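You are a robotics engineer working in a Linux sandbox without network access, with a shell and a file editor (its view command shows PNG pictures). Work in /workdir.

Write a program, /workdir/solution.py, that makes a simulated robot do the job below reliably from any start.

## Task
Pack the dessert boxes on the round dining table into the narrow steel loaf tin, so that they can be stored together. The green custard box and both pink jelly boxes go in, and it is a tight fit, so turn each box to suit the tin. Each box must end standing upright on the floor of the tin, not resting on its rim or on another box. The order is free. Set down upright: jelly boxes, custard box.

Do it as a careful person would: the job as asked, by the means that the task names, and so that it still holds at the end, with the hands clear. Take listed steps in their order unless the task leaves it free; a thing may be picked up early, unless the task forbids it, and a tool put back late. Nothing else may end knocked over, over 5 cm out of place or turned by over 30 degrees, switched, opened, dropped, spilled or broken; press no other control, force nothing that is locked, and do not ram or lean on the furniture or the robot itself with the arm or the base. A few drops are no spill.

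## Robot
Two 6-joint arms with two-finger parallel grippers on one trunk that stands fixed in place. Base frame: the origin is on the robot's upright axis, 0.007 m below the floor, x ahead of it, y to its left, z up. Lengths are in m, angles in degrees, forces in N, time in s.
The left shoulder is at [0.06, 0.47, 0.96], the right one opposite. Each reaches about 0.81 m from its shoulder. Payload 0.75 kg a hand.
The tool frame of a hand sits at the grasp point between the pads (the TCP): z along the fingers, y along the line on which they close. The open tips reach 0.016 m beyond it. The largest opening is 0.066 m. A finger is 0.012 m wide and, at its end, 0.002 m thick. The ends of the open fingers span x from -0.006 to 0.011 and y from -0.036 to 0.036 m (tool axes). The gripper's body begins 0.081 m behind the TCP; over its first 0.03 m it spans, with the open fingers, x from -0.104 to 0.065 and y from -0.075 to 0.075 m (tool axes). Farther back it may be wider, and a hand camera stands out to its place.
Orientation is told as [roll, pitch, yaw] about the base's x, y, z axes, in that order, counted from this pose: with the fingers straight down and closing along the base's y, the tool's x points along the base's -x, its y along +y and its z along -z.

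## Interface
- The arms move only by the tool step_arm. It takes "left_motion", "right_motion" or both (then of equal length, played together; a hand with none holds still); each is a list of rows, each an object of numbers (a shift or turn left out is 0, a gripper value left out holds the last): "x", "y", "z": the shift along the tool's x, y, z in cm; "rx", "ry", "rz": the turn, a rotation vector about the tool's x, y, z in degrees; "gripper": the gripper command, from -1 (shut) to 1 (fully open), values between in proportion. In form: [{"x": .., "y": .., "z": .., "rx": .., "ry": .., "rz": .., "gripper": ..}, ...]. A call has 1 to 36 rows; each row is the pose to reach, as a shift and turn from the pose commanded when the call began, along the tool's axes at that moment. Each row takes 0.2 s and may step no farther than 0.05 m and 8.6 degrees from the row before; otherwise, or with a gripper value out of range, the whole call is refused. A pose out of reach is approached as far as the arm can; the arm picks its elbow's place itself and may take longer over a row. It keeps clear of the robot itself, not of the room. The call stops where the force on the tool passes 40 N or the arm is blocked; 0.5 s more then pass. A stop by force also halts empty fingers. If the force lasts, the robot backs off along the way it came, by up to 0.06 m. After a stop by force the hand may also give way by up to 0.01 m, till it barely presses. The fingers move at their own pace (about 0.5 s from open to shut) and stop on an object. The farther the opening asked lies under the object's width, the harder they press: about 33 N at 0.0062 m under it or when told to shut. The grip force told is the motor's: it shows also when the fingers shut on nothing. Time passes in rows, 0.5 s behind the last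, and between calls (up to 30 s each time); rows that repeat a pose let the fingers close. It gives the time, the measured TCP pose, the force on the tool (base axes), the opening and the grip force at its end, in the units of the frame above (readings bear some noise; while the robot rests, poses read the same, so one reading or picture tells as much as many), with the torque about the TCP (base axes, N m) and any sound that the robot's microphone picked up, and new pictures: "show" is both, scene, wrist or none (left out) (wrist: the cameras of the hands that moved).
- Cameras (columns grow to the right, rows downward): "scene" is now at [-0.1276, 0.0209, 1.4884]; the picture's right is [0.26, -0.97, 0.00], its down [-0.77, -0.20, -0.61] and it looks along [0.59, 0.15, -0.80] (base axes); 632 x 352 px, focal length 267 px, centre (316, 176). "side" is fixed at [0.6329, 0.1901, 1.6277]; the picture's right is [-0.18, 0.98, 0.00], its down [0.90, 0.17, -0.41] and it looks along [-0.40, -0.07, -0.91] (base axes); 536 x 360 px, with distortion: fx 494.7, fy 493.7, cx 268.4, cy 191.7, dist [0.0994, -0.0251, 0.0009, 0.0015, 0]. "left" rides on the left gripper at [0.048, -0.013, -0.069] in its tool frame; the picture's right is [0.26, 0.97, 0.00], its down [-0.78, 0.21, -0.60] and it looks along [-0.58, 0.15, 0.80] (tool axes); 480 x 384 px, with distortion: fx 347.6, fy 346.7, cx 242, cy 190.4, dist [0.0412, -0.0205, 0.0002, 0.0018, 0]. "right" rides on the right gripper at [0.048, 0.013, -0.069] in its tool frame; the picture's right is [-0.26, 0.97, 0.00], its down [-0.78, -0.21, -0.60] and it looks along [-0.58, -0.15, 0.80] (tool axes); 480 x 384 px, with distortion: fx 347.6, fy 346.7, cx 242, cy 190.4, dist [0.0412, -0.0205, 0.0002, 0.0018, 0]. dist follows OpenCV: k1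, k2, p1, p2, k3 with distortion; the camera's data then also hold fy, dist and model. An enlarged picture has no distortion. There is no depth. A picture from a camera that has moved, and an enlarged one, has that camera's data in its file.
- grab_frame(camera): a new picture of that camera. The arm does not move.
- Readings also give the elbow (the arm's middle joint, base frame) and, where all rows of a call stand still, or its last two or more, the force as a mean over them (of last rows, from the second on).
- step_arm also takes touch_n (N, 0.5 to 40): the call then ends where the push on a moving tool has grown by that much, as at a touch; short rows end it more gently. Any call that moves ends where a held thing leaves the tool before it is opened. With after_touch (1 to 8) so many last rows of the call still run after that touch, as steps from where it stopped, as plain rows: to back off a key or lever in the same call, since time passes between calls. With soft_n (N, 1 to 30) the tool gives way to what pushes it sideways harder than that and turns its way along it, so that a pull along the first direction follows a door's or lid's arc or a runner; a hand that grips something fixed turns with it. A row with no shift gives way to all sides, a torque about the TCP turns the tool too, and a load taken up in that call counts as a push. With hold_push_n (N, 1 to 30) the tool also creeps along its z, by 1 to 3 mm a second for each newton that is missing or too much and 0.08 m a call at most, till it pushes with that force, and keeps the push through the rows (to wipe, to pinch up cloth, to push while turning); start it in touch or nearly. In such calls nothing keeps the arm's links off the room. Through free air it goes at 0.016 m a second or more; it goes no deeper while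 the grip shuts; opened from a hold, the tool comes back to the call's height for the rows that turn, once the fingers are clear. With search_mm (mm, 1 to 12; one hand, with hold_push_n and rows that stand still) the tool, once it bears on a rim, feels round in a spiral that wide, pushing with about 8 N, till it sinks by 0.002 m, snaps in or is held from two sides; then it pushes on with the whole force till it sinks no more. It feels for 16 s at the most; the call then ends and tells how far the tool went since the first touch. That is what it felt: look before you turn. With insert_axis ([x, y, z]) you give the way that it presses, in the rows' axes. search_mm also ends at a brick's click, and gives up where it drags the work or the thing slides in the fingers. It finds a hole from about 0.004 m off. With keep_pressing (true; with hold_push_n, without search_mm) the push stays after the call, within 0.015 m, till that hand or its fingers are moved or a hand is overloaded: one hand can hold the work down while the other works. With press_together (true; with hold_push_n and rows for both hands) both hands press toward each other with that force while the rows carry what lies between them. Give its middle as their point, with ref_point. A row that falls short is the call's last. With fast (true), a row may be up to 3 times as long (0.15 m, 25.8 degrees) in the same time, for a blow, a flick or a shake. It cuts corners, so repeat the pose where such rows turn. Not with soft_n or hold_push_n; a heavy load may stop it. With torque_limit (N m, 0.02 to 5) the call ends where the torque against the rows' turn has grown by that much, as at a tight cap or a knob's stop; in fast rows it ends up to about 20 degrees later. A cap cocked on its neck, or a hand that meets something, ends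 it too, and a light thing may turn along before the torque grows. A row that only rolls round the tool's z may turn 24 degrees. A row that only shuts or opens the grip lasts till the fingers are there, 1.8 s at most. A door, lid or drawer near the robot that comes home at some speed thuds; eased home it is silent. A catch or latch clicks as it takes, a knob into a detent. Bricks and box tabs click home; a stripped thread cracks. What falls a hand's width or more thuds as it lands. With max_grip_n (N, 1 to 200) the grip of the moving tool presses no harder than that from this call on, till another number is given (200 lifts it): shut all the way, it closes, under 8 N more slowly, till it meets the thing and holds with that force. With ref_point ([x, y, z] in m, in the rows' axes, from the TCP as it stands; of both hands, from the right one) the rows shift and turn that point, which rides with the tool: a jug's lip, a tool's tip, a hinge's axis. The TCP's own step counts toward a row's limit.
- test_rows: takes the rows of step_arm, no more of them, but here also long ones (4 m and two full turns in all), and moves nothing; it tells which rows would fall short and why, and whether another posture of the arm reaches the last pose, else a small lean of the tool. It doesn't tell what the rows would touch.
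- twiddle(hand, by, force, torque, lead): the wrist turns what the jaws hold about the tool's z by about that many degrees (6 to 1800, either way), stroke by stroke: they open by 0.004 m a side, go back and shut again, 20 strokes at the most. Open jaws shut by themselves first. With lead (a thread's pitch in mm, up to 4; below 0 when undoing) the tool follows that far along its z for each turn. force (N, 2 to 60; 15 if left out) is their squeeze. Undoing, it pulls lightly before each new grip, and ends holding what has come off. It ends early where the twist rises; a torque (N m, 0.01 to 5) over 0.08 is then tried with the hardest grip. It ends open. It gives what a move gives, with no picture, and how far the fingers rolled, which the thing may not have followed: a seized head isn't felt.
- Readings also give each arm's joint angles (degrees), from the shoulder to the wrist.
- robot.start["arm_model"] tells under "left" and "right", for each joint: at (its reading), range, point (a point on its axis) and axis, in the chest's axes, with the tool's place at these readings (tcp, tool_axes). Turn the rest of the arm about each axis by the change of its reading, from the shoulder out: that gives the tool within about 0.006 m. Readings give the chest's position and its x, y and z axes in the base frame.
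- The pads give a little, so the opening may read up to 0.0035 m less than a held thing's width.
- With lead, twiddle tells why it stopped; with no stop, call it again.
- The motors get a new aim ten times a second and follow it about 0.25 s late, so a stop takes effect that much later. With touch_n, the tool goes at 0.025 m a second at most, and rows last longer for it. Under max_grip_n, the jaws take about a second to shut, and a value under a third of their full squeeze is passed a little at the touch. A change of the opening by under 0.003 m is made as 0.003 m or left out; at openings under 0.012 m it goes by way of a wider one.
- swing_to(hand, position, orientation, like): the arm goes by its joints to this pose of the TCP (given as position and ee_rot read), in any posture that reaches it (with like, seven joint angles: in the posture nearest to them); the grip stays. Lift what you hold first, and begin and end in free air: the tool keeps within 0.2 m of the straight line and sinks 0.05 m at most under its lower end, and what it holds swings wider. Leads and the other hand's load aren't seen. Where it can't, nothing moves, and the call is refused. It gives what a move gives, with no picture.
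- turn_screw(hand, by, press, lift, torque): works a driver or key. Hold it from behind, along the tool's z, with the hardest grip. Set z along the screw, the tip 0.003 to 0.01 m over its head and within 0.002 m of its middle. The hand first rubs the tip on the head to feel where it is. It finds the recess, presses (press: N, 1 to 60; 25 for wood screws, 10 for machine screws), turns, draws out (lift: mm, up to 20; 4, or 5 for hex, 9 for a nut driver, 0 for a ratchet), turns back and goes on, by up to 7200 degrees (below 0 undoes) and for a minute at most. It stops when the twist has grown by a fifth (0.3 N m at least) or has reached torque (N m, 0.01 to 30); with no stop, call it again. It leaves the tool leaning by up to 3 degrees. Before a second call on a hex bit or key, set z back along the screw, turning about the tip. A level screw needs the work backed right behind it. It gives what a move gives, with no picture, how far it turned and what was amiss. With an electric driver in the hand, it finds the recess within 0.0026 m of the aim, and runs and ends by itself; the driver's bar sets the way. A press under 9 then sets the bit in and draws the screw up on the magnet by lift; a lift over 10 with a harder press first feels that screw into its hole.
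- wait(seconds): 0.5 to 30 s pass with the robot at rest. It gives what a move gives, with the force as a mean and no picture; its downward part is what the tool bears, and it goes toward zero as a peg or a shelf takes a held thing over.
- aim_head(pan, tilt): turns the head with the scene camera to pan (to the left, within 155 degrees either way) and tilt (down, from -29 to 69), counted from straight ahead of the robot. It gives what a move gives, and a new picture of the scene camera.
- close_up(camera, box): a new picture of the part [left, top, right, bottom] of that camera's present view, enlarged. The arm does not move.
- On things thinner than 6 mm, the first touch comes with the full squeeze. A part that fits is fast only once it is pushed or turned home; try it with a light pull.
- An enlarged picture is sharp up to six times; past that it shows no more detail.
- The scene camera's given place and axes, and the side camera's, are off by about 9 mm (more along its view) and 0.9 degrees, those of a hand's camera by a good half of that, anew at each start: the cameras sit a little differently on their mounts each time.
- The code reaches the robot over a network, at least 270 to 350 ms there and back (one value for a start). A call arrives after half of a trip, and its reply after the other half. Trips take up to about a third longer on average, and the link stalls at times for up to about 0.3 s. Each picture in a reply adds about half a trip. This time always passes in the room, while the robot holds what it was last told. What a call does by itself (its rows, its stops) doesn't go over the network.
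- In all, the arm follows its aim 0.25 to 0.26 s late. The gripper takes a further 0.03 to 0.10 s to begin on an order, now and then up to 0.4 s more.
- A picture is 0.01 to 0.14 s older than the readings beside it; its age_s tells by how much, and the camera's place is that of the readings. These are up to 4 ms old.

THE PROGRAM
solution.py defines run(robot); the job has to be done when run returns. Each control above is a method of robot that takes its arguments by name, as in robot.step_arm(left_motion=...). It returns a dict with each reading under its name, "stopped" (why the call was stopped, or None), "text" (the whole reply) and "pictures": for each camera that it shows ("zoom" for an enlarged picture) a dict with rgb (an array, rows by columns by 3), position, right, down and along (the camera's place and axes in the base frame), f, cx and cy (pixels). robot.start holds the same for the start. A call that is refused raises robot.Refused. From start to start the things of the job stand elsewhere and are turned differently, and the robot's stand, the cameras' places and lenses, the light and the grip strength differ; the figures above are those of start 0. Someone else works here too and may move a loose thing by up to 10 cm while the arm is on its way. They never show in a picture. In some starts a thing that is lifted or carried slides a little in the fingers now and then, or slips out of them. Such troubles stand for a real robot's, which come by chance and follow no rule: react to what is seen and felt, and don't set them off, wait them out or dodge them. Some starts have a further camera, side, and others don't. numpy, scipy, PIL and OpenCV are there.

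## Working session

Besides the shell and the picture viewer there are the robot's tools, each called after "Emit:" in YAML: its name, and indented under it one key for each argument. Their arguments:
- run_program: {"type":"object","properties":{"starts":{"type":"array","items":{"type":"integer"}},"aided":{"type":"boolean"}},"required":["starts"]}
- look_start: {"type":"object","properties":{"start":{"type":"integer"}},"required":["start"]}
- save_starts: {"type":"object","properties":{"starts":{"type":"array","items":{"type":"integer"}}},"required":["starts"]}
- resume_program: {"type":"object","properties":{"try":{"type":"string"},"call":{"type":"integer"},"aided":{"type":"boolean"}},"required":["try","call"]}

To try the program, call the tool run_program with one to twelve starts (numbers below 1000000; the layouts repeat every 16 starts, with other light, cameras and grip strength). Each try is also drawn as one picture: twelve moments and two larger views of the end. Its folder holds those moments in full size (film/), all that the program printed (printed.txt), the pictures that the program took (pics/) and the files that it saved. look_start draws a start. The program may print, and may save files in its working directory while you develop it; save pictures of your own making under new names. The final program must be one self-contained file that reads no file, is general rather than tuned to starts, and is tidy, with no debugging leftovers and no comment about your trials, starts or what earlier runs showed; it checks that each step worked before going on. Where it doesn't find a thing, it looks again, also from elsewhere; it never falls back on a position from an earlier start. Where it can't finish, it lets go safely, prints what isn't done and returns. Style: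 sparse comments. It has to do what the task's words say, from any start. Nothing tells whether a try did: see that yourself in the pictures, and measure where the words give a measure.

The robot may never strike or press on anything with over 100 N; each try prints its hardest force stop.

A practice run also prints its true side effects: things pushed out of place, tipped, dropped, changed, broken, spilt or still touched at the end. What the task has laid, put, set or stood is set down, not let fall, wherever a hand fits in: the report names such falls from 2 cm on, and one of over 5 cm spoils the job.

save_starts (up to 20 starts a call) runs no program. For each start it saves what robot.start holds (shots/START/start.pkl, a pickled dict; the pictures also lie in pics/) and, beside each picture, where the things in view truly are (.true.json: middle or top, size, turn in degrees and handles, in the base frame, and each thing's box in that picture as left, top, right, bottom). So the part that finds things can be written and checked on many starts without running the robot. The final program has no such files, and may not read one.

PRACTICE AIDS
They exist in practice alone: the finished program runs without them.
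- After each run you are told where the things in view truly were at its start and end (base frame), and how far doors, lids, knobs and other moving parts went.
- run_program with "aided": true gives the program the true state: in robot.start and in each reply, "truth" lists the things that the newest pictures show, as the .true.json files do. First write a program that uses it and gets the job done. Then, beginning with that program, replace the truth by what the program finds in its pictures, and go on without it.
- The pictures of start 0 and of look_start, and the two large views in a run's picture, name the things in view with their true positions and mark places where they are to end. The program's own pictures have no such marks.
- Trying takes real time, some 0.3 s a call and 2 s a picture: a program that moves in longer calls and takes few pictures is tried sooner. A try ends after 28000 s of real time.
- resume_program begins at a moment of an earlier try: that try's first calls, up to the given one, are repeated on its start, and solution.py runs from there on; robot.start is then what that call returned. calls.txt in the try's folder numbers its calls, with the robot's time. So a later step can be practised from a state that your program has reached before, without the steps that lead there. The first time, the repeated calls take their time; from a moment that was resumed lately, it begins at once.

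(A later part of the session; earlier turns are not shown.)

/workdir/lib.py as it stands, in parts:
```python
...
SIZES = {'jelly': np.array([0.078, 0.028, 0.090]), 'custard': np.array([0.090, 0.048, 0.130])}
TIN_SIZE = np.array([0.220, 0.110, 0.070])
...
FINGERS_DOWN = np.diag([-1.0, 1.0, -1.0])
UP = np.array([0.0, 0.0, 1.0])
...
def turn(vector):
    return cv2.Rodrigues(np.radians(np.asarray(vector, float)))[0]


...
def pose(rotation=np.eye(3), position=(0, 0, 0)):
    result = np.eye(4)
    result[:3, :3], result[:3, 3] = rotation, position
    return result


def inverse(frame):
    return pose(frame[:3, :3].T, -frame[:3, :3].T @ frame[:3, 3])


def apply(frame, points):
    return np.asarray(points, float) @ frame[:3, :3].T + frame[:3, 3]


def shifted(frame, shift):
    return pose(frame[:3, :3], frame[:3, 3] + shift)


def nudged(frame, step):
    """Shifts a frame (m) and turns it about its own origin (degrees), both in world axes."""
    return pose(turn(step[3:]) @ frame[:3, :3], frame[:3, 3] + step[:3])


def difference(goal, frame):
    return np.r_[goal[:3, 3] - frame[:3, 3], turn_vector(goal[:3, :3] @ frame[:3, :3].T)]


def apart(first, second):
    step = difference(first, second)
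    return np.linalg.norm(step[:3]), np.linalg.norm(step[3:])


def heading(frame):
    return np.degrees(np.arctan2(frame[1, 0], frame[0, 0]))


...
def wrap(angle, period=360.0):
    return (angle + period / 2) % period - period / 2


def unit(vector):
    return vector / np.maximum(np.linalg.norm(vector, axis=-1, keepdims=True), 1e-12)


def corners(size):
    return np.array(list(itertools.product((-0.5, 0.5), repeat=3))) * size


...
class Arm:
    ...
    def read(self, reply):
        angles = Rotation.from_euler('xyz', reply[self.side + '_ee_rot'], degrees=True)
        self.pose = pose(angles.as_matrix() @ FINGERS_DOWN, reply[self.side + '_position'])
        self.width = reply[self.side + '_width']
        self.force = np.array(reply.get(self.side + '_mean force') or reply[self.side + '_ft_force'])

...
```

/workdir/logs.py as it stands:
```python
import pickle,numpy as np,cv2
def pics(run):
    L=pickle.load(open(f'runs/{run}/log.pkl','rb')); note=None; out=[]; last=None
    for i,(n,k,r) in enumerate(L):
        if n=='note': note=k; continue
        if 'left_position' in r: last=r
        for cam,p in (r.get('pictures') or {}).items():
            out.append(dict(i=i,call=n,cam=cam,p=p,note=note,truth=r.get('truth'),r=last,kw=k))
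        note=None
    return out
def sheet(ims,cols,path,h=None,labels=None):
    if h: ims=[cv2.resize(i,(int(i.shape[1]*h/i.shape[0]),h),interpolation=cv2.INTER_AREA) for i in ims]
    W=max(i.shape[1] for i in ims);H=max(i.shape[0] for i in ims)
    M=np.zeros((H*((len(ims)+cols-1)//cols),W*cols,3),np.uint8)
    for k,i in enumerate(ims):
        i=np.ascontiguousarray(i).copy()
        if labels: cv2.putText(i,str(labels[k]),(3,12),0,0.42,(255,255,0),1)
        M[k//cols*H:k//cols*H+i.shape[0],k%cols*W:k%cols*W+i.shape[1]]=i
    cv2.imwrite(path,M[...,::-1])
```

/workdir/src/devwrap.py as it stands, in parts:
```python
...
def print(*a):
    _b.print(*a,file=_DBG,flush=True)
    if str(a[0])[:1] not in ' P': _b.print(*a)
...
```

View /workdir/pics/a.png

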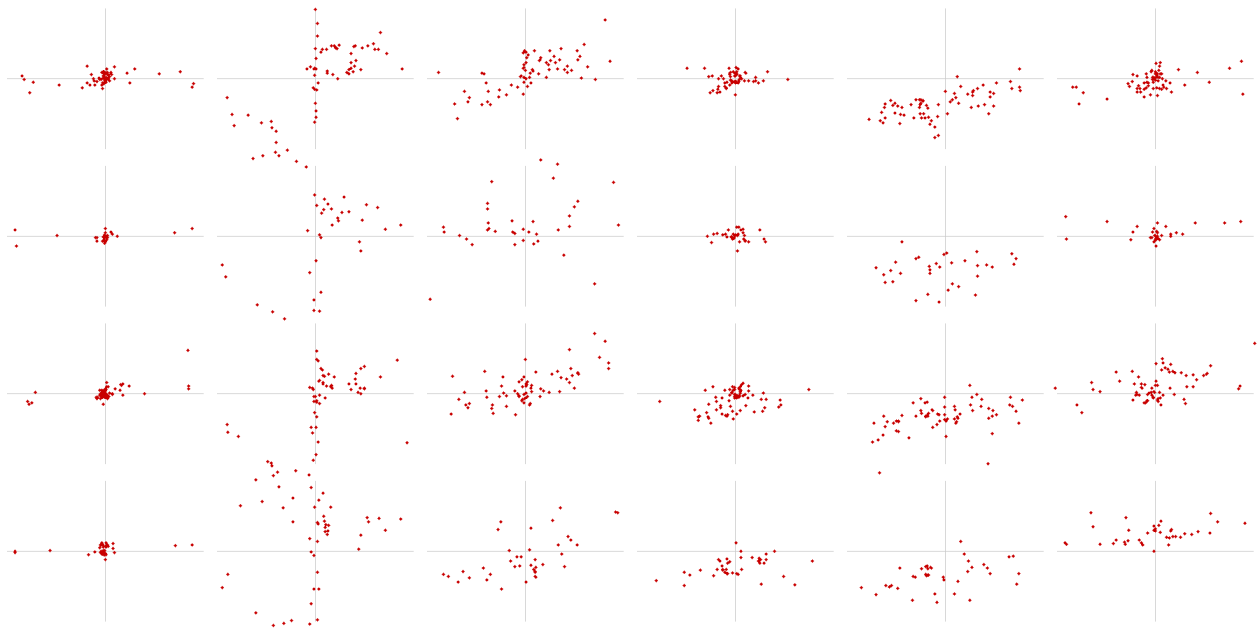

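```bash
cd /workdir; cat > src/vision.py <<'E'
# ---------------------------------------------------------------- pictures

class View:
    """An undistorted picture with its camera's pose."""

    def __init__(self, picture, frame=None):
        self.focal = np.array([picture['f'], picture.get('fy', picture['f'])])
        self.centre = np.array([picture['cx'], picture['cy']]) - 0.5
        axes = np.column_stack([picture['right'], picture['down'], picture['along']])
        self.frame = pose(Rotation.from_matrix(axes).as_matrix(), picture['position']) if frame is None else frame
        rgb = np.ascontiguousarray(picture['rgb'], np.float32)
        self.shape = rgb.shape[:2]
        if picture.get('dist') is not None:
            lens = np.array([[self.focal[0], 0, self.centre[0]], [0, self.focal[1], self.centre[1]], [0, 0, 1]])
            maps = cv2.initUndistortRectifyMap(lens, np.array(picture['dist'], float), None, lens,
                                               self.shape[::-1], cv2.CV_32FC1)
            rgb = cv2.remap(rgb, *maps, cv2.INTER_LINEAR, borderMode=cv2.BORDER_REPLICATE)
        self.rgb = cv2.GaussianBlur(rgb, (0, 0), 0.7)

    @property
    def eye(self):
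        return self.frame[:3, 3]

    def project(self, points):
        local = (points - self.eye) @ self.frame[:3, :3]
        return local[..., :2] / np.maximum(local[..., 2:], 0.005) * self.focal + self.centre

    def ray(self, pixel):
        return unit(self.frame[:3, :3] @ np.r_[(pixel - self.centre) / self.focal, 1])

    def at_height(self, pixel, height):
        ray = self.ray(pixel)
        return self.eye + ray * (height - self.eye[2]) / min(ray[2], -0.05)

    def scale(self, point):
        """Pixels per metre at a point."""
        return self.focal[0] / max((point - self.eye) @ self.frame[:3, 2], 0.02)

    def contains(self, pixels, border=3):
        return ((pixels >= border) & (pixels <= np.array(self.shape[::-1]) - 1 - border)).all(axis=-1)

    def sample(self, pixels):
        return cv2.remap(self.rgb, np.clip(pixels, -9, 9999).astype(np.float32), None, cv2.INTER_LINEAR,
                         borderMode=cv2.BORDER_REPLICATE)


E
cat src/core.py src/arm.py src/vision.py > lib.py; cat > t1.py <<'E'
from lib import *
from logs import *
def tool(r,s): return pose(Rotation.from_euler('xyz',r[s+'_ee_rot'],degrees=True).as_matrix()@FINGERS_DOWN,r[s+'_position'])
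ims=[]
acc={'left':[],'right':[]}; Z=[]
for s in [1,2,3,4,5,6,7,8,9,13,15,16]:
    seen=set()
    for x in pics(f'004_start{s}'):
        if x['note'] and x['note'][0]=='look' and x['cam'] not in seen:
            seen.add(x['cam']); v=View(x['p']); v.frame=inverse(tool(x['r'],x['cam']))@v.frame
            acc[x['cam']].append(v)
        if x['note'] and x['note'][0]=='zover2' and abs(x['note'][4])>=30: Z.append(x['p']['rgb'][:,96:576])
for c in acc:
    m=np.mean([v.rgb for v in acc[c]],0); m=(255*(m/255)**.6).astype(np.uint8); v=acc[c][0]; print(np.round(v.frame[:3,3],4), np.std([v.frame[:3,3] for v in acc[c]],0))
    for xx in(-0.006,0.006):
        for y in (-.033,.033,-.035,.035):
            cv2.circle(m,tuple(int(round(t)) for t in v.project(np.array([xx,y,0.016]))),1,(255,0,0),-1)
    ims.append(m)
    ims.append((255*(acc[c][4].rgb/255)**.5).astype(np.uint8))
sheet(ims+Z[:4],4,'pics/a.png')
E
python3 t1.py
```

```text
[ 0.0487 -0.0133 -0.0668] [0.00099027 0.00033014 0.00076863]
[ 0.0477  0.0133 -0.0696] [0.00025026 0.00014465 0.0002216 ]
```

View /workdir/pics/a.png

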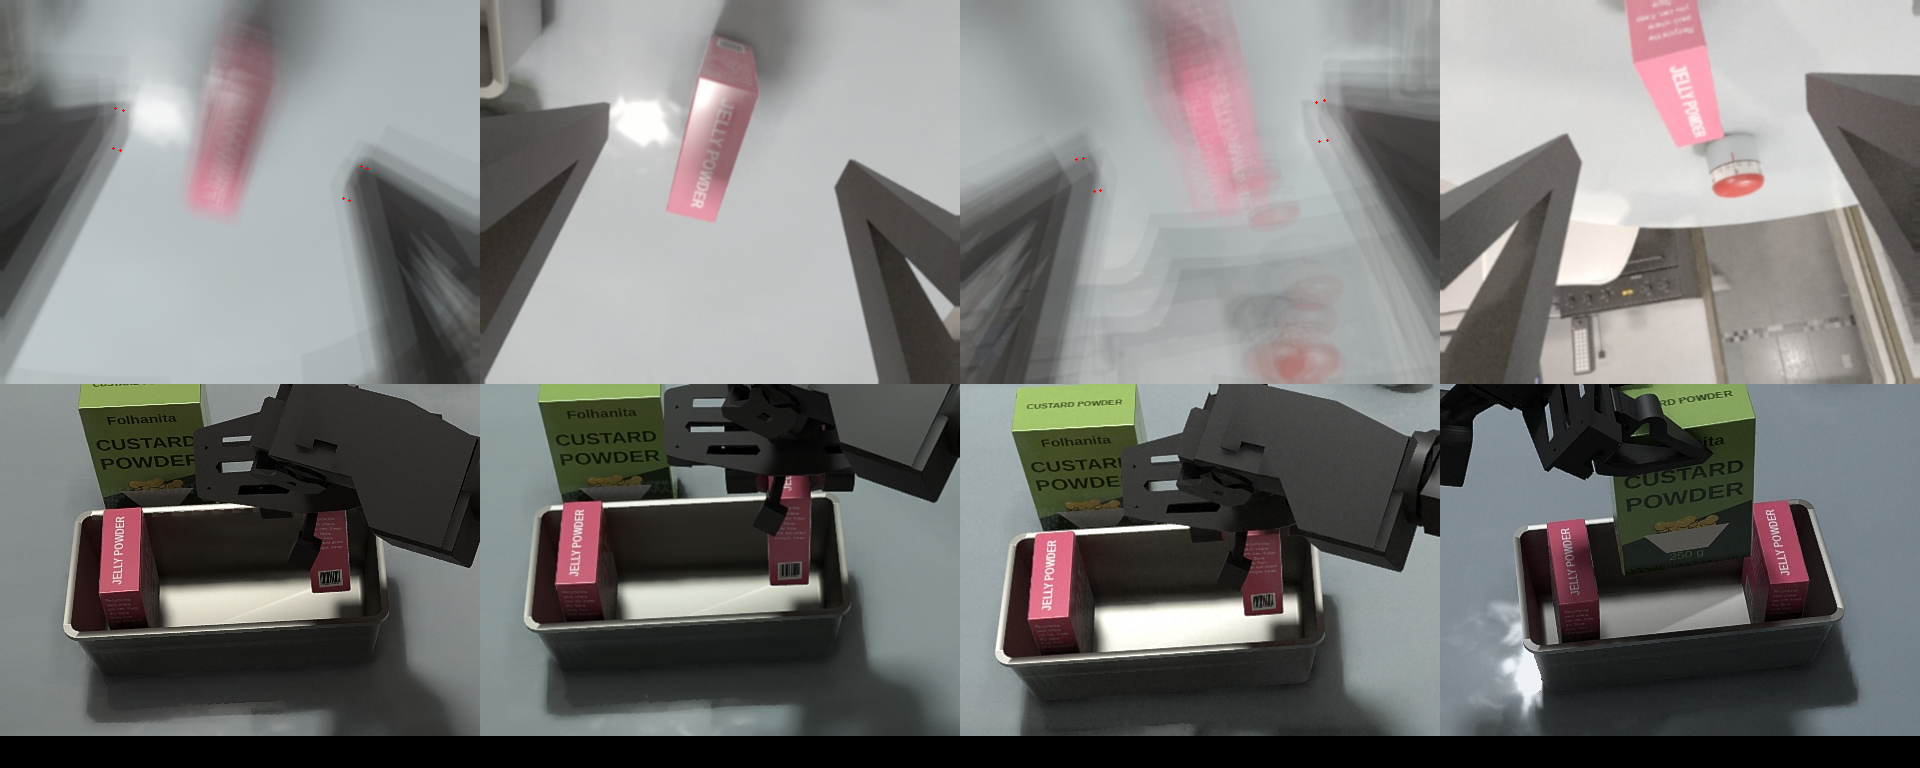

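```bash
cd /workdir; cat >> src/vision.py <<'E'
def tint(rgb, kind):
    """How strongly colours show the pink of a jelly box or the green of the custard box."""
    red, green, blue = rgb[..., 0], rgb[..., 1], rgb[..., 2]
    high, middle, low, hues = (red, blue, green, (0.06, 0.8)) if kind == 'jelly' else (green, red, blue, (0.1, 0.98))
    hue = (middle - low) / np.maximum(high - low, 1)
    return np.maximum(high - low, 0) / (high + low + 20) * np.clip(np.minimum(hue - hues[0], hues[1] - hue) * 10, 0, 1)


def hidden(points, eye, blocks):
    """Which points lie behind or inside any of the cuboids (frame, size), seen from the eye."""
    result = np.zeros(points.shape[:-1], bool)
    for frame, size in blocks:
        back = inverse(frame)
        origin = apply(back, eye)
        ways = apply(back, points) - origin + 1e-12
        first, second = (-np.asarray(size) / 2 - origin) / ways, (np.asarray(size) / 2 - origin) / ways
        enter, leave = np.minimum(first, second).max(axis=-1), np.maximum(first, second).min(axis=-1)
        result |= (enter < leave) & (enter < 1) & (leave > 0)
    return result


def tin_blocks(tin):
    length, width, height = TIN_SIZE
    return ([(tin @ pose(position=[0, side * (width / 2 - 0.004), 0]), (length, 0.008, height)) for side in (-1, 1)]
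            + [(tin @ pose(position=[side * (length / 2 - 0.004), 0, 0]), (0.008, width, height)) for side in (-1, 1)])


def hand_blocks(tool, width, fingers_only=False):
    spans = []
    for back, half, thick in ((0.016, 0.011, 0.008), (0.001, 0.016, 0.015), (-0.014, 0.021, 0.022),
                              (-0.029, 0.026, 0.03), (-0.044, 0.03, 0.036), (-0.066, 0.03, 0.042)):
        spans += [((-half, half), (side * width / 2, side * (width / 2 + thick)), (back - 0.022, back))
                  for side in (-1, 1)]
    if not fingers_only:
        spans += [((-0.036, 0.036), (-0.104, 0.104), (-0.112, -0.081)),
                  ((0.03, 0.066), (-0.03, 0.03), (-0.1, -0.062)),
                  ((-0.106, -0.03), (-0.025, 0.025), (-0.145, -0.081)),
                  ((-0.04, 0.04), (-0.04, 0.04), (-0.235, -0.112))]
    return [(tool @ pose(position=np.mean(span, axis=1)), np.ptp(span, axis=1)) for span in spans]


class BoxOutline:
    """The visible edges of a box, and how each shows in a picture."""

    BEVEL = 0.0003

    def __init__(self, kind):
        self.kind, self.size = kind, SIZES[kind]

    def edges(self, frame, eye):
        local_eye = apply(inverse(frame), eye)
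        for axis, signs in itertools.product(range(3), itertools.product((-1, 1), repeat=2)):
            others = [other for other in range(3) if other != axis]
            facing = (np.array(signs) * local_eye[others] - self.size[others] / 2) / np.linalg.norm(local_eye)
            if facing.max() <= 0 or 0 < facing.min() < 0.03 and facing.max() > 0.03:
                continue
            ends = np.zeros((2, 3))
            ends[:, others] = np.array(signs) * (self.size[others] / 2 - self.BEVEL)
            ends[:, axis] = np.array([-1, 1]) * (self.size[axis] / 2 - 0.002)
            yield apply(frame, ends), frame[:3, 3], 'crease' if facing.min() > 0 else 'border'

    def plausible(self, style, inner, outer):
        inside, outside = tint(inner, self.kind), tint(outer, self.kind)
        if style == 'crease':
            return 0.7 * np.clip(np.minimum(inside, outside) / 0.1 - 0.5, 0, 1)
        return 0.25 + 0.75 * np.clip((inside - outside) / 0.12, -0.3, 1)


class RimOutline:
    """Both edges of the rolled rim along each side of the tin."""

    RADIUS = 0.0025

    def edges(self, frame, eye):
        middle = TIN_SIZE / 2 - self.RADIUS
        for axis, side in itertools.product((0, 1), (-1, 1)):
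            ends = np.tile(middle * [side, side, 1], (2, 1))
            ends[:, axis] = np.array([-1, 1]) * (middle[axis] - 0.012)
            ends = apply(frame, ends)
            wallward = unit(np.cross(ends[1] - ends[0], ends[0] - eye))
            wallward *= -np.sign(wallward @ (UP + 0.1 * side * frame[:3, 1 - axis]))
            yield ends + wallward * self.RADIUS, ends[0], 'wall'
            yield ends - wallward * self.RADIUS, ends[0], 'free'

    def plausible(self, style, inner, outer):
        return np.where(inner.sum(axis=-1) > outer.sum(axis=-1), 1.0, 0.0 if style == 'wall' else 0.6)


class Fit:
    """Moves an outline from an expected pose onto the edges in a picture.

    spread gives how far the pose may be off: three shifts (m) and three turns (degrees).
    support is the share of the visible outline that ends up on an edge.
    """

    SAMPLES = 24

    def __init__(self, view, outline, expected, spread, blocks=(), start=None, search=0.0, reach=0.005):
        self.view, self.outline, self.blocks = view, outline, blocks
        self.expected, self.spread = expected, np.maximum(spread, 1e-5)
        self.frame = expected if start is None else start
        scale = view.scale(self.frame[:3, 3])
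        self.noise = 0.3 + 0.00025 * scale
        if search:
            self.slide(int(search * scale) + 2)
        for share in (1, 0.7, 0.4, 0.25):
            self.adjust(int(reach * share * scale) + 2)
        strengths = [strength.max(axis=1)[seen] for _, _, strength, seen in self.traces(int(1 + self.noise))]
        self.seen = sum(map(len, strengths)) / self.SAMPLES
        self.support = np.clip(np.concatenate(strengths) / 0.3, 0, 1).mean() if self.seen > 1.5 else 0.0

    def traces(self, radius):
        """For each edge: points on it, its normal in the picture, edge strengths across it, and which points show."""
        view = self.view
        for ends, inside, style in self.outline.edges(self.frame, view.eye):
            points = np.linspace(ends[0], ends[1], self.SAMPLES)
            pixels = view.project(points)
            seen = view.contains(pixels) & ~hidden(points, view.eye, self.blocks)
            if seen.sum() < 4 or np.ptp(pixels[seen], axis=0).max() < 8:
                continue
            along = unit(pixels[seen][-1] - pixels[seen][0])
            normal = np.array([along[1], -along[0]])
            normal *= np.sign(normal @ (pixels[seen][0] - view.project(inside)))
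            grid = pixels[:, None] + np.arange(-radius - 3, radius + 4)[:, None] * normal
            colours = sum(view.sample(grid + along * shift) for shift in (-1.5, 0, 1.5)) / 3
            inner, outer = colours[:, :-6], colours[:, 6:]
            slope = np.linalg.norm(colours[:, 4:-2] - colours[:, 2:-4], axis=-1)
            slope /= ndimage.uniform_filter1d(np.linalg.norm(colours, axis=-1), 7)[:, 3:-3] + 40
            strength = slope / (slope + 0.1) * self.outline.plausible(style, inner, outer)
            yield points, normal, strength * seen[:, None] * view.contains(grid[:, 3:-3]), seen

    def slide(self, radius):
        shifts = np.mgrid[-radius:radius + 1, -radius:radius + 1].reshape(2, -1).T
        shifts = shifts[np.linalg.norm(shifts, axis=1) <= radius]
        score = np.zeros(len(shifts))
        for _, normal, strength, _ in self.traces(radius):
            profile = ndimage.maximum_filter1d(strength ** 2, 5).sum(axis=0)
            score += profile[np.round(shifts @ normal).astype(int) + radius]
        shift = shifts[np.argmax(score * (1 - 0.2 * (shifts ** 2).sum(axis=1) / radius ** 2))]
        middle = self.frame[:3, 3]
        effect = (self.view.project(middle + np.eye(3) * 0.001) - self.view.project(middle)).T * 1000 * self.spread[:3]
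        if score.max() > 0:
            self.frame = shifted(self.frame, np.linalg.pinv(effect) @ shift * self.spread[:3])

    def best_line(self, strength, radius):
        """Offsets and strengths of the edge points along the straight line that gathers most strength."""
        rows = np.arange(self.SAMPLES)
        middles, slants = np.mgrid[-radius:radius + 1, -radius:radius + 1].reshape(2, -1, 1)
        lines = np.clip(np.round(middles + slants * np.linspace(-0.5, 0.5, self.SAMPLES)), -radius, radius)
        lines = lines.astype(int)
        score = (strength[rows, lines + radius] * (1 - 0.25 * (lines / radius) ** 2)).sum(axis=1)
        near = np.clip(lines[np.argmax(score)][:, None] + np.arange(-2, 3), -radius, radius)
        values = strength[rows[:, None], near + radius]
        weights = values ** 4 + 1e-12
        return (near * weights).sum(axis=1) / weights.sum(axis=1), values.max(axis=1)

    def adjust(self, radius):
        found = []
        for points, normal, strength, _ in self.traces(radius):
            offsets, values = self.best_line(strength, radius)
            found.append((points, np.tile(normal, (len(points), 1)), self.view.project(points) @ normal + offsets,
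                          np.clip(values / 0.4 - 0.15, 0, 1) ** 2))
        if not found:
            return
        points, normals, targets, trust = (np.concatenate(part) for part in zip(*found))
        local = apply(inverse(self.frame), points)
        state = difference(self.frame, self.expected) / self.spread

        def misses(values):
            moved = apply(nudged(self.expected, values * self.spread), local)
            return ((self.view.project(moved) * normals).sum(axis=1) - targets) / self.noise

        for tolerance in np.geomspace(max(radius / self.noise / 2, 2), 1.5, 6):
            miss = misses(state)
            slopes = np.column_stack([(misses(state + step) - miss) * 100 for step in np.eye(6) / 100])
            weighted = slopes.T * (trust * 3 / self.SAMPLES / (1 + (miss / tolerance) ** 2))
            state = state - np.linalg.solve(weighted @ slopes + np.eye(6), weighted @ miss + state)
        self.frame = nudged(self.expected, state * self.spread)


def tin_candidates(view, table, count=4):
    """Poses at which a bright rim of the tin's size runs above dark walls."""
    cell = 0.003
    grid = np.mgrid[0.12:0.85:cell, -0.55:0.55:cell].transpose(1, 2, 0)

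    def brightness(depth):
        pixels = view.project(np.dstack([grid, np.full(grid.shape[:2], table + TIN_SIZE[2] - depth)]))
        return np.log(view.sample(pixels).mean(axis=-1) + 10)

    contrast = np.clip(brightness(0.002) - brightness(0.022), -0.3, 0.8)
    found = []
    for yaw in range(0, 180, 3):
        stencil = np.zeros((101, 101), np.float32)
        outline = (corners(TIN_SIZE - 0.005)[[0, 2, 6, 4]] @ turn(UP * yaw).T)[:, 1::-1] / cell + 50
        cv2.polylines(stencil, [np.round(outline * 16).astype(np.int32)], True, 1.0, shift=4)
        score = cv2.filter2D(contrast, -1, stencil / stencil.sum(), borderType=cv2.BORDER_CONSTANT)
        place = np.unravel_index(np.argmax(score), score.shape)
        found.append((score[place], pose(turn(UP * yaw), np.r_[grid[place], table + TIN_SIZE[2] / 2])))
    chosen = []
    for _, frame in sorted(found, key=lambda entry: -entry[0]):
        if all(apart(frame, other)[0] > 0.02 or abs(wrap(heading(frame) - heading(other), 180)) > 10
               for other in chosen):
            chosen.append(frame)
    return chosen[:count]


def patches(view, kind, gap, smallest):
    """Pixel sets in a box's colour, largest first."""
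    mask = cv2.morphologyEx((tint(view.rgb, kind) > 0.13).astype(np.uint8), cv2.MORPH_OPEN, np.ones((3, 3), np.uint8))
    labels, count = ndimage.label(cv2.dilate(mask, np.ones((gap, gap), np.uint8)))
    labels *= mask
    areas = np.bincount(labels.ravel(), minlength=count + 1)[1:]
    return [np.argwhere(labels == index + 1)[:, ::-1] for index in np.argsort(-areas) if areas[index] >= smallest]


def rough_poses(view, kind, patch, starts, spread, count=3):
    """Poses whose silhouettes wrap a coloured patch, which may be partly hidden."""
    angles = np.radians(np.arange(0, 360, 10))
    directions = np.array([np.cos(angles), np.sin(angles)])
    extent = (cv2.convexHull(patch.astype(np.int32))[:, 0] @ directions).max(axis=0)
    points, spread, found = corners(SIZES[kind]), np.asarray(spread, float), []
    for start in starts:
        def misses(state):
            frame = nudged(start, state * spread)
            miss = ((view.project(apply(frame, points)) @ directions).max(axis=0) - extent)
            miss /= 0.002 * view.scale(start[:3, 3])
            return np.r_[np.where(miss > 0, np.sqrt(np.log1p(miss ** 2)), miss), state]
        result = optimize.least_squares(misses, np.zeros(6), method='lm', max_nfev=300, ftol=1e-4)
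        found.append((result.cost, nudged(start, result.x * spread)))
    chosen = []
    for _, frame in sorted(found, key=lambda entry: entry[0]):
        if all(apart(frame, other)[0] > 0.004 or np.abs(np.diag(frame[:3, :3].T @ other[:3, :3])).min() < 0.997
               for other in chosen):
            chosen.append(frame)
    return chosen[:count]


def finger_contrast(view, brightness, shifts, lines):
    score = np.zeros(len(shifts))
    for side, (start, end, count) in itertools.product((-1, 1), lines):
        points = np.linspace(start, end, count) * [1, side, 1]
        ends = view.project(points[[0, -1]])
        normal = unit(ends[1] - ends[0])[::-1] * [1, -1]
        normal *= np.sign(normal @ (ends[0] - view.project(np.array([0, side * 0.034, 0]))))
        pixels = view.project(points - shifts[:, None])
        inner, outer = (ndimage.map_coordinates(brightness, (pixels + normal * way).T[::-1], order=1, mode='nearest')
                        for way in (-2.5, 2.5))
        score += np.clip((outer - inner) / (outer + 20), -0.2, 0.7).sum(axis=0)
    return score / (2 * sum(count for _, _, count in lines))


E
cat src/core.py src/arm.py src/vision.py > lib.py; cat > t1.py <<'E'
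from lib import *
from logs import *
np.set_printoptions(precision=2,suppress=True,linewidth=150)
def tool(r,s): return pose(Rotation.from_euler('xyz',r[s+'_ee_rot'],degrees=True).as_matrix()@FINGERS_DOWN,r[s+'_position'])
D=[]
for s in [1,2,3,4,5,6,7,8,9,13,15,16]:
    P=pics(f'004_start{s}')
    for c in ('left','right'):
        x0=[x for x in P if x['cam']==c][:2]
        v=View(x0[0]['p']); v.frame=inverse(tool(x0[0]['r'],c))@v.frame
        D.append((v,np.maximum(v.rgb,View(x0[1]['p']).rgb).max(-1)))
def lines(p): return [((0.005,0.0335,0.016),(-0.005,0.0335,0.016),12),((-0.0062,0.033,0.0155),(p[0],0.033,-0.014),16),((p[3],0.035,0.0155),(p[1],p[2],-0.004),16)]
p=np.array([-0.015,0.012,0.043,0.0062])
G=np.mgrid[-10:10.1,-10:10.1,-10:10.1].reshape(3,-1).T/1000
for it in range(4):
    S=[]
    for v,b in D:
        s=G[np.argmax(finger_contrast(v,b,G,lines(p)))]; F=s+G[::7]/7; sc=finger_contrast(v,b,F,lines(p)); S.append(np.r_[F[np.argmax(sc)],sc.max()/1000])
    S=np.array(S)
    f=lambda q:-sum(finger_contrast(v,b,s[None,:3],lines(q/1000))[0] for (v,b),s in zip(D,S))
    p=optimize.minimize(f,p*1000,method='Nelder-Mead',options=dict(maxfev=150)).x/1000
    print(p*1000,S.mean(0)*1000,S.std(0)*1000,S[:,3].min()*1000)
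ims=[]
for (v,b),s in list(zip(D,S))[:8]:
    m=np.dstack([b]*3).astype(np.uint8)
    for side in(-1,1):
        for a,e,n in lines(p):
            for q in v.project(np.linspace(a,e,n)*[1,side,1]-s[:3]): cv2.circle(m,tuple(np.round(q).astype(int)),1,(255,0,0),-1)
    ims.append(m[50:300])
sheet(ims,4,'pics/a.png')
E
python3 t1.py
```

```text
[-13.93  11.61  41.73   7.06] [-2.95 -0.55  0.9   0.34] [3.98 4.37 5.93 0.04] 0.21041067922487855
[-12.93  11.65  41.34   7.04] [-4.55 -0.8   5.78  0.41] [3.45 3.91 4.1  0.05] 0.2232874840159308
[-12.32  11.65  41.27   7.03] [-3.65  0.48  5.86  0.43] [3.5  4.63 2.98 0.06] 0.16930747772990304
[-11.67  11.8   40.72   6.99] [-3.49  0.43  5.15  0.44] [3.41 4.58 2.98 0.07] 0.1692127824591642
```

View /workdir/pics/a.png

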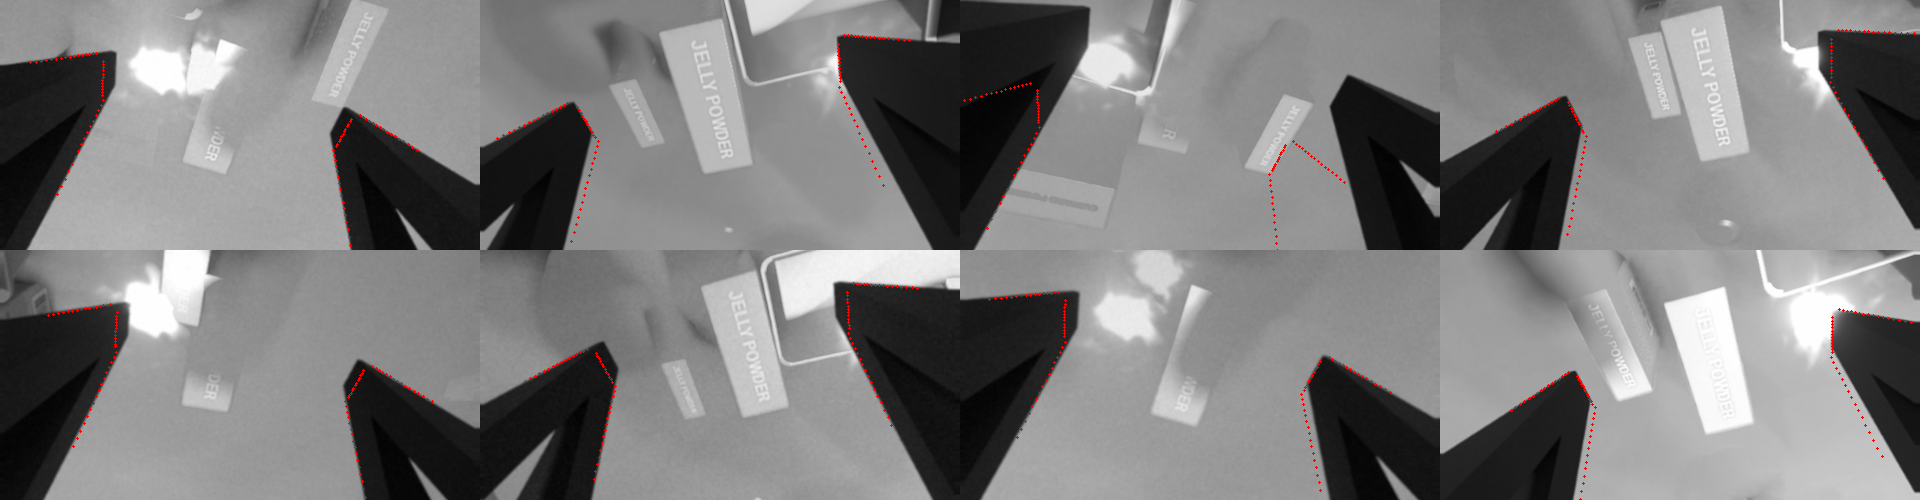

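```bash
cd /workdir; sed -i 's/def finger_contrast(view, brightness, shifts, lines):/def finger_contrast(view, brightness, shifts, lines, gap):/; s/for way in (-2.5, 2.5))/for way in (-gap, gap))/' src/vision.py; cat src/core.py src/arm.py src/vision.py > lib.py; python3 - <<'E'
s=open('t1.py').read()
a=s.index('def lines'); b=s.index('ims=[]')
s=s[:a]+'''def lines(p): return [((0.004,0.033,0.016),(-0.004,0.033,0.016),20),((p[4],0.033,0.015),(p[0],0.033,-0.004),12),((p[3],0.035,0.015),(p[1],p[2],0.001),12)]
p=np.array([-0.0105,0.0095,0.0405,0.0062,-0.0062])
G=np.mgrid[-6:7,-6:7,-6:7].reshape(3,-1).T/6
for it,gap in enumerate((8,6,4,3,2.5)):
    S=[]
    for v,b in D:
        s=np.zeros(3); bb=cv2.GaussianBlur(b,(0,0),gap/2)
        for span,g in ((0.018,12),(0.004,max(gap,4)),(0.0012,gap)):
            F=s+G*span; sc=finger_contrast(v,cv2.GaussianBlur(b,(0,0),g/2),F,lines(p),g); s=F[np.argmax(sc)]
        S.append(np.r_[s,sc.max()/1000])
    S=np.array(S); B=[cv2.GaussianBlur(b,(0,0),gap/2) for v,b in D]
    f=lambda q:-sum(finger_contrast(v,b,s[None,:3],lines(q/1000),gap)[0] for (v,_),b,s in zip(D,B,S))
    p=optimize.minimize(f,p*1000,method='Nelder-Mead',options=dict(maxfev=200)).x/1000
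    print(p*1000,S[::2].mean(0)*1000,S[1::2].mean(0)*1000,S.std(0)*1000,S[:,3].min()*1000,np.abs(S).max(0)*1000)
'''+s[b:]
open('t1.py','w').write(s)
E
python3 t1.py
```

```text
[-7.78  9.69 38.1   5.89 -4.72] [-4.22  0.66  2.34  0.66] [-5.71 -2.08  5.77  0.66] [4.49 3.27 4.61 0.01] 0.6312611265615984 [17.33  6.67 13.67  0.69]
[-7.36  9.6  38.07  5.81 -4.26] [-3.64  0.76  0.07  0.67] [-5.22 -1.97  3.99  0.67] [4.53 3.28 4.85 0.01] 0.6488541635600004 [16.67  6.67 12.13  0.7 ]
[-7.41  9.55 38.38  5.78 -4.15] [-3.6   0.67 -0.41  0.66] [-5.13 -1.87  3.39  0.66] [4.52 3.29 4.83 0.02] 0.6200850009918213 [16.67  6.67 11.67  0.69]
[-7.52  9.36 39.03  5.8  -4.18] [-3.59  0.63 -0.48  0.64] [-5.14 -1.87  3.22  0.64] [4.55 3.28 4.79 0.02] 0.5845485383814032 [16.67  6.67 11.67  0.69]
[-7.59  9.24 39.44  5.84 -4.21] [-3.62  0.6  -0.41  0.63] [-5.12 -1.85  3.13  0.63] [4.58 3.29 4.8  0.03] 0.5593398213386536 [16.87  6.67 11.67  0.68]
```

View /workdir/pics/a.png

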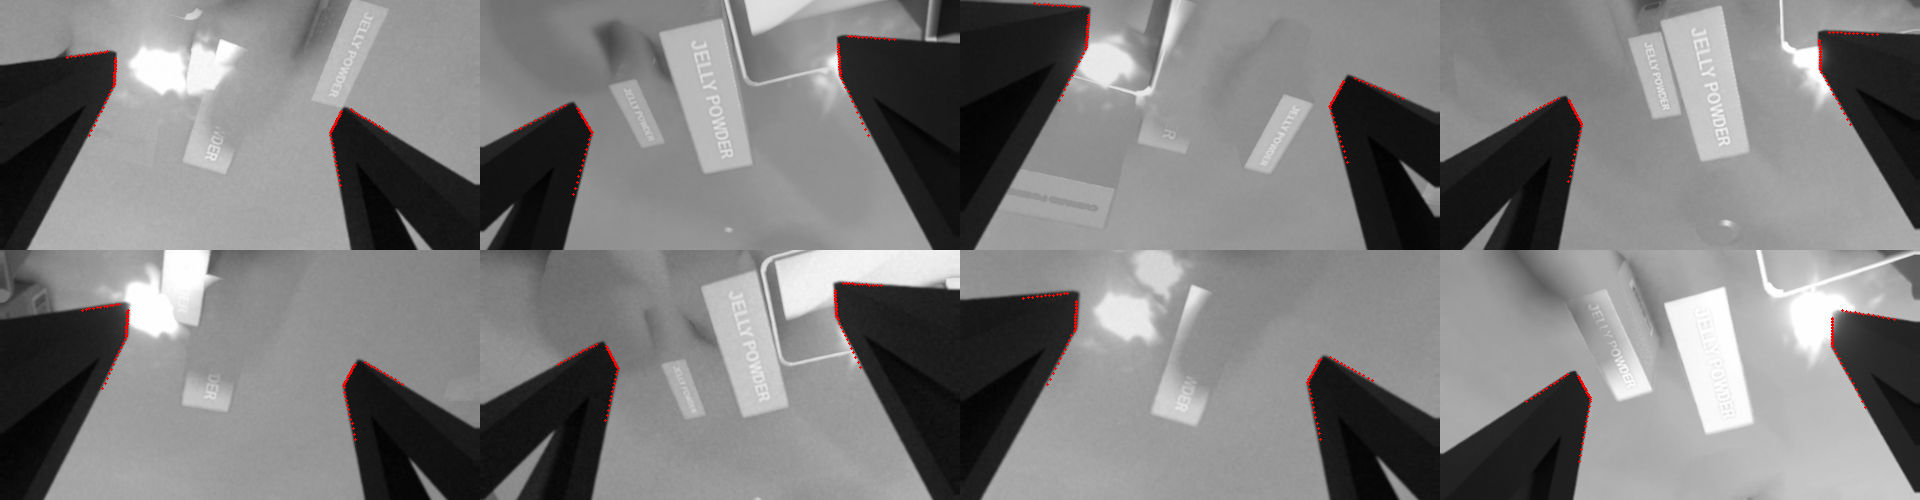

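```bash
cd /workdir; python3 - <<'E'
s=open('t1.py').read()
a=s.index('def lines'); b=s.index('G=np.mgrid')
s=s[:a]+'''def lines(p): return [((0.009,0.033,0.016),(0.001,0.033,0.016),20),((p[4],0.033,0.015),(p[0],p[5],-0.004),12),((p[3],0.035,0.015),(p[1],p[2],0.001),12)]
p=np.array([-0.0045,0.0145,0.040,0.0104,-0.0002,0.0345])
'''+s[b:]
s=s.replace("options=dict(maxfev=200)","options=dict(maxfev=300,initial_simplex=np.vstack([p*1000,p*1000+np.eye(6)*.7]))").replace("(8,6,4,3,2.5)","(5,3,2,2)")
open('t1.py','w').write(s)
E
python3 t1.py
```

```text
[-5.97 14.4  38.88 10.86  0.87 34.8 ] [ 1.42  0.57 -0.03  0.66] [-0.14 -1.77  3.57  0.67] [4.58 3.26 4.79 0.01] 0.6346358494325117 [11.8   6.67 11.87  0.69]
[-5.79 14.27 39.4  10.85  0.8  34.72] [ 1.42  0.52 -0.37  0.65] [-0.15 -1.72  3.23  0.65] [4.58 3.25 4.82 0.02] 0.6115683967416937 [11.8   6.47 11.67  0.69]
[-5.83 14.13 39.85 10.9   0.78 34.74] [ 1.42  0.47 -0.47  0.61] [-0.13 -1.74  3.14  0.62] [4.58 3.27 4.82 0.03] 0.5378904776139692 [11.8   6.47 11.6   0.68]
[-5.89 13.91 40.63 10.9   0.78 34.77] [ 1.46  0.47 -0.48  0.61] [-0.15 -1.74  3.17  0.62] [4.62 3.27 4.82 0.03] 0.5402892990545793 [11.8   6.47 11.6   0.68]
```

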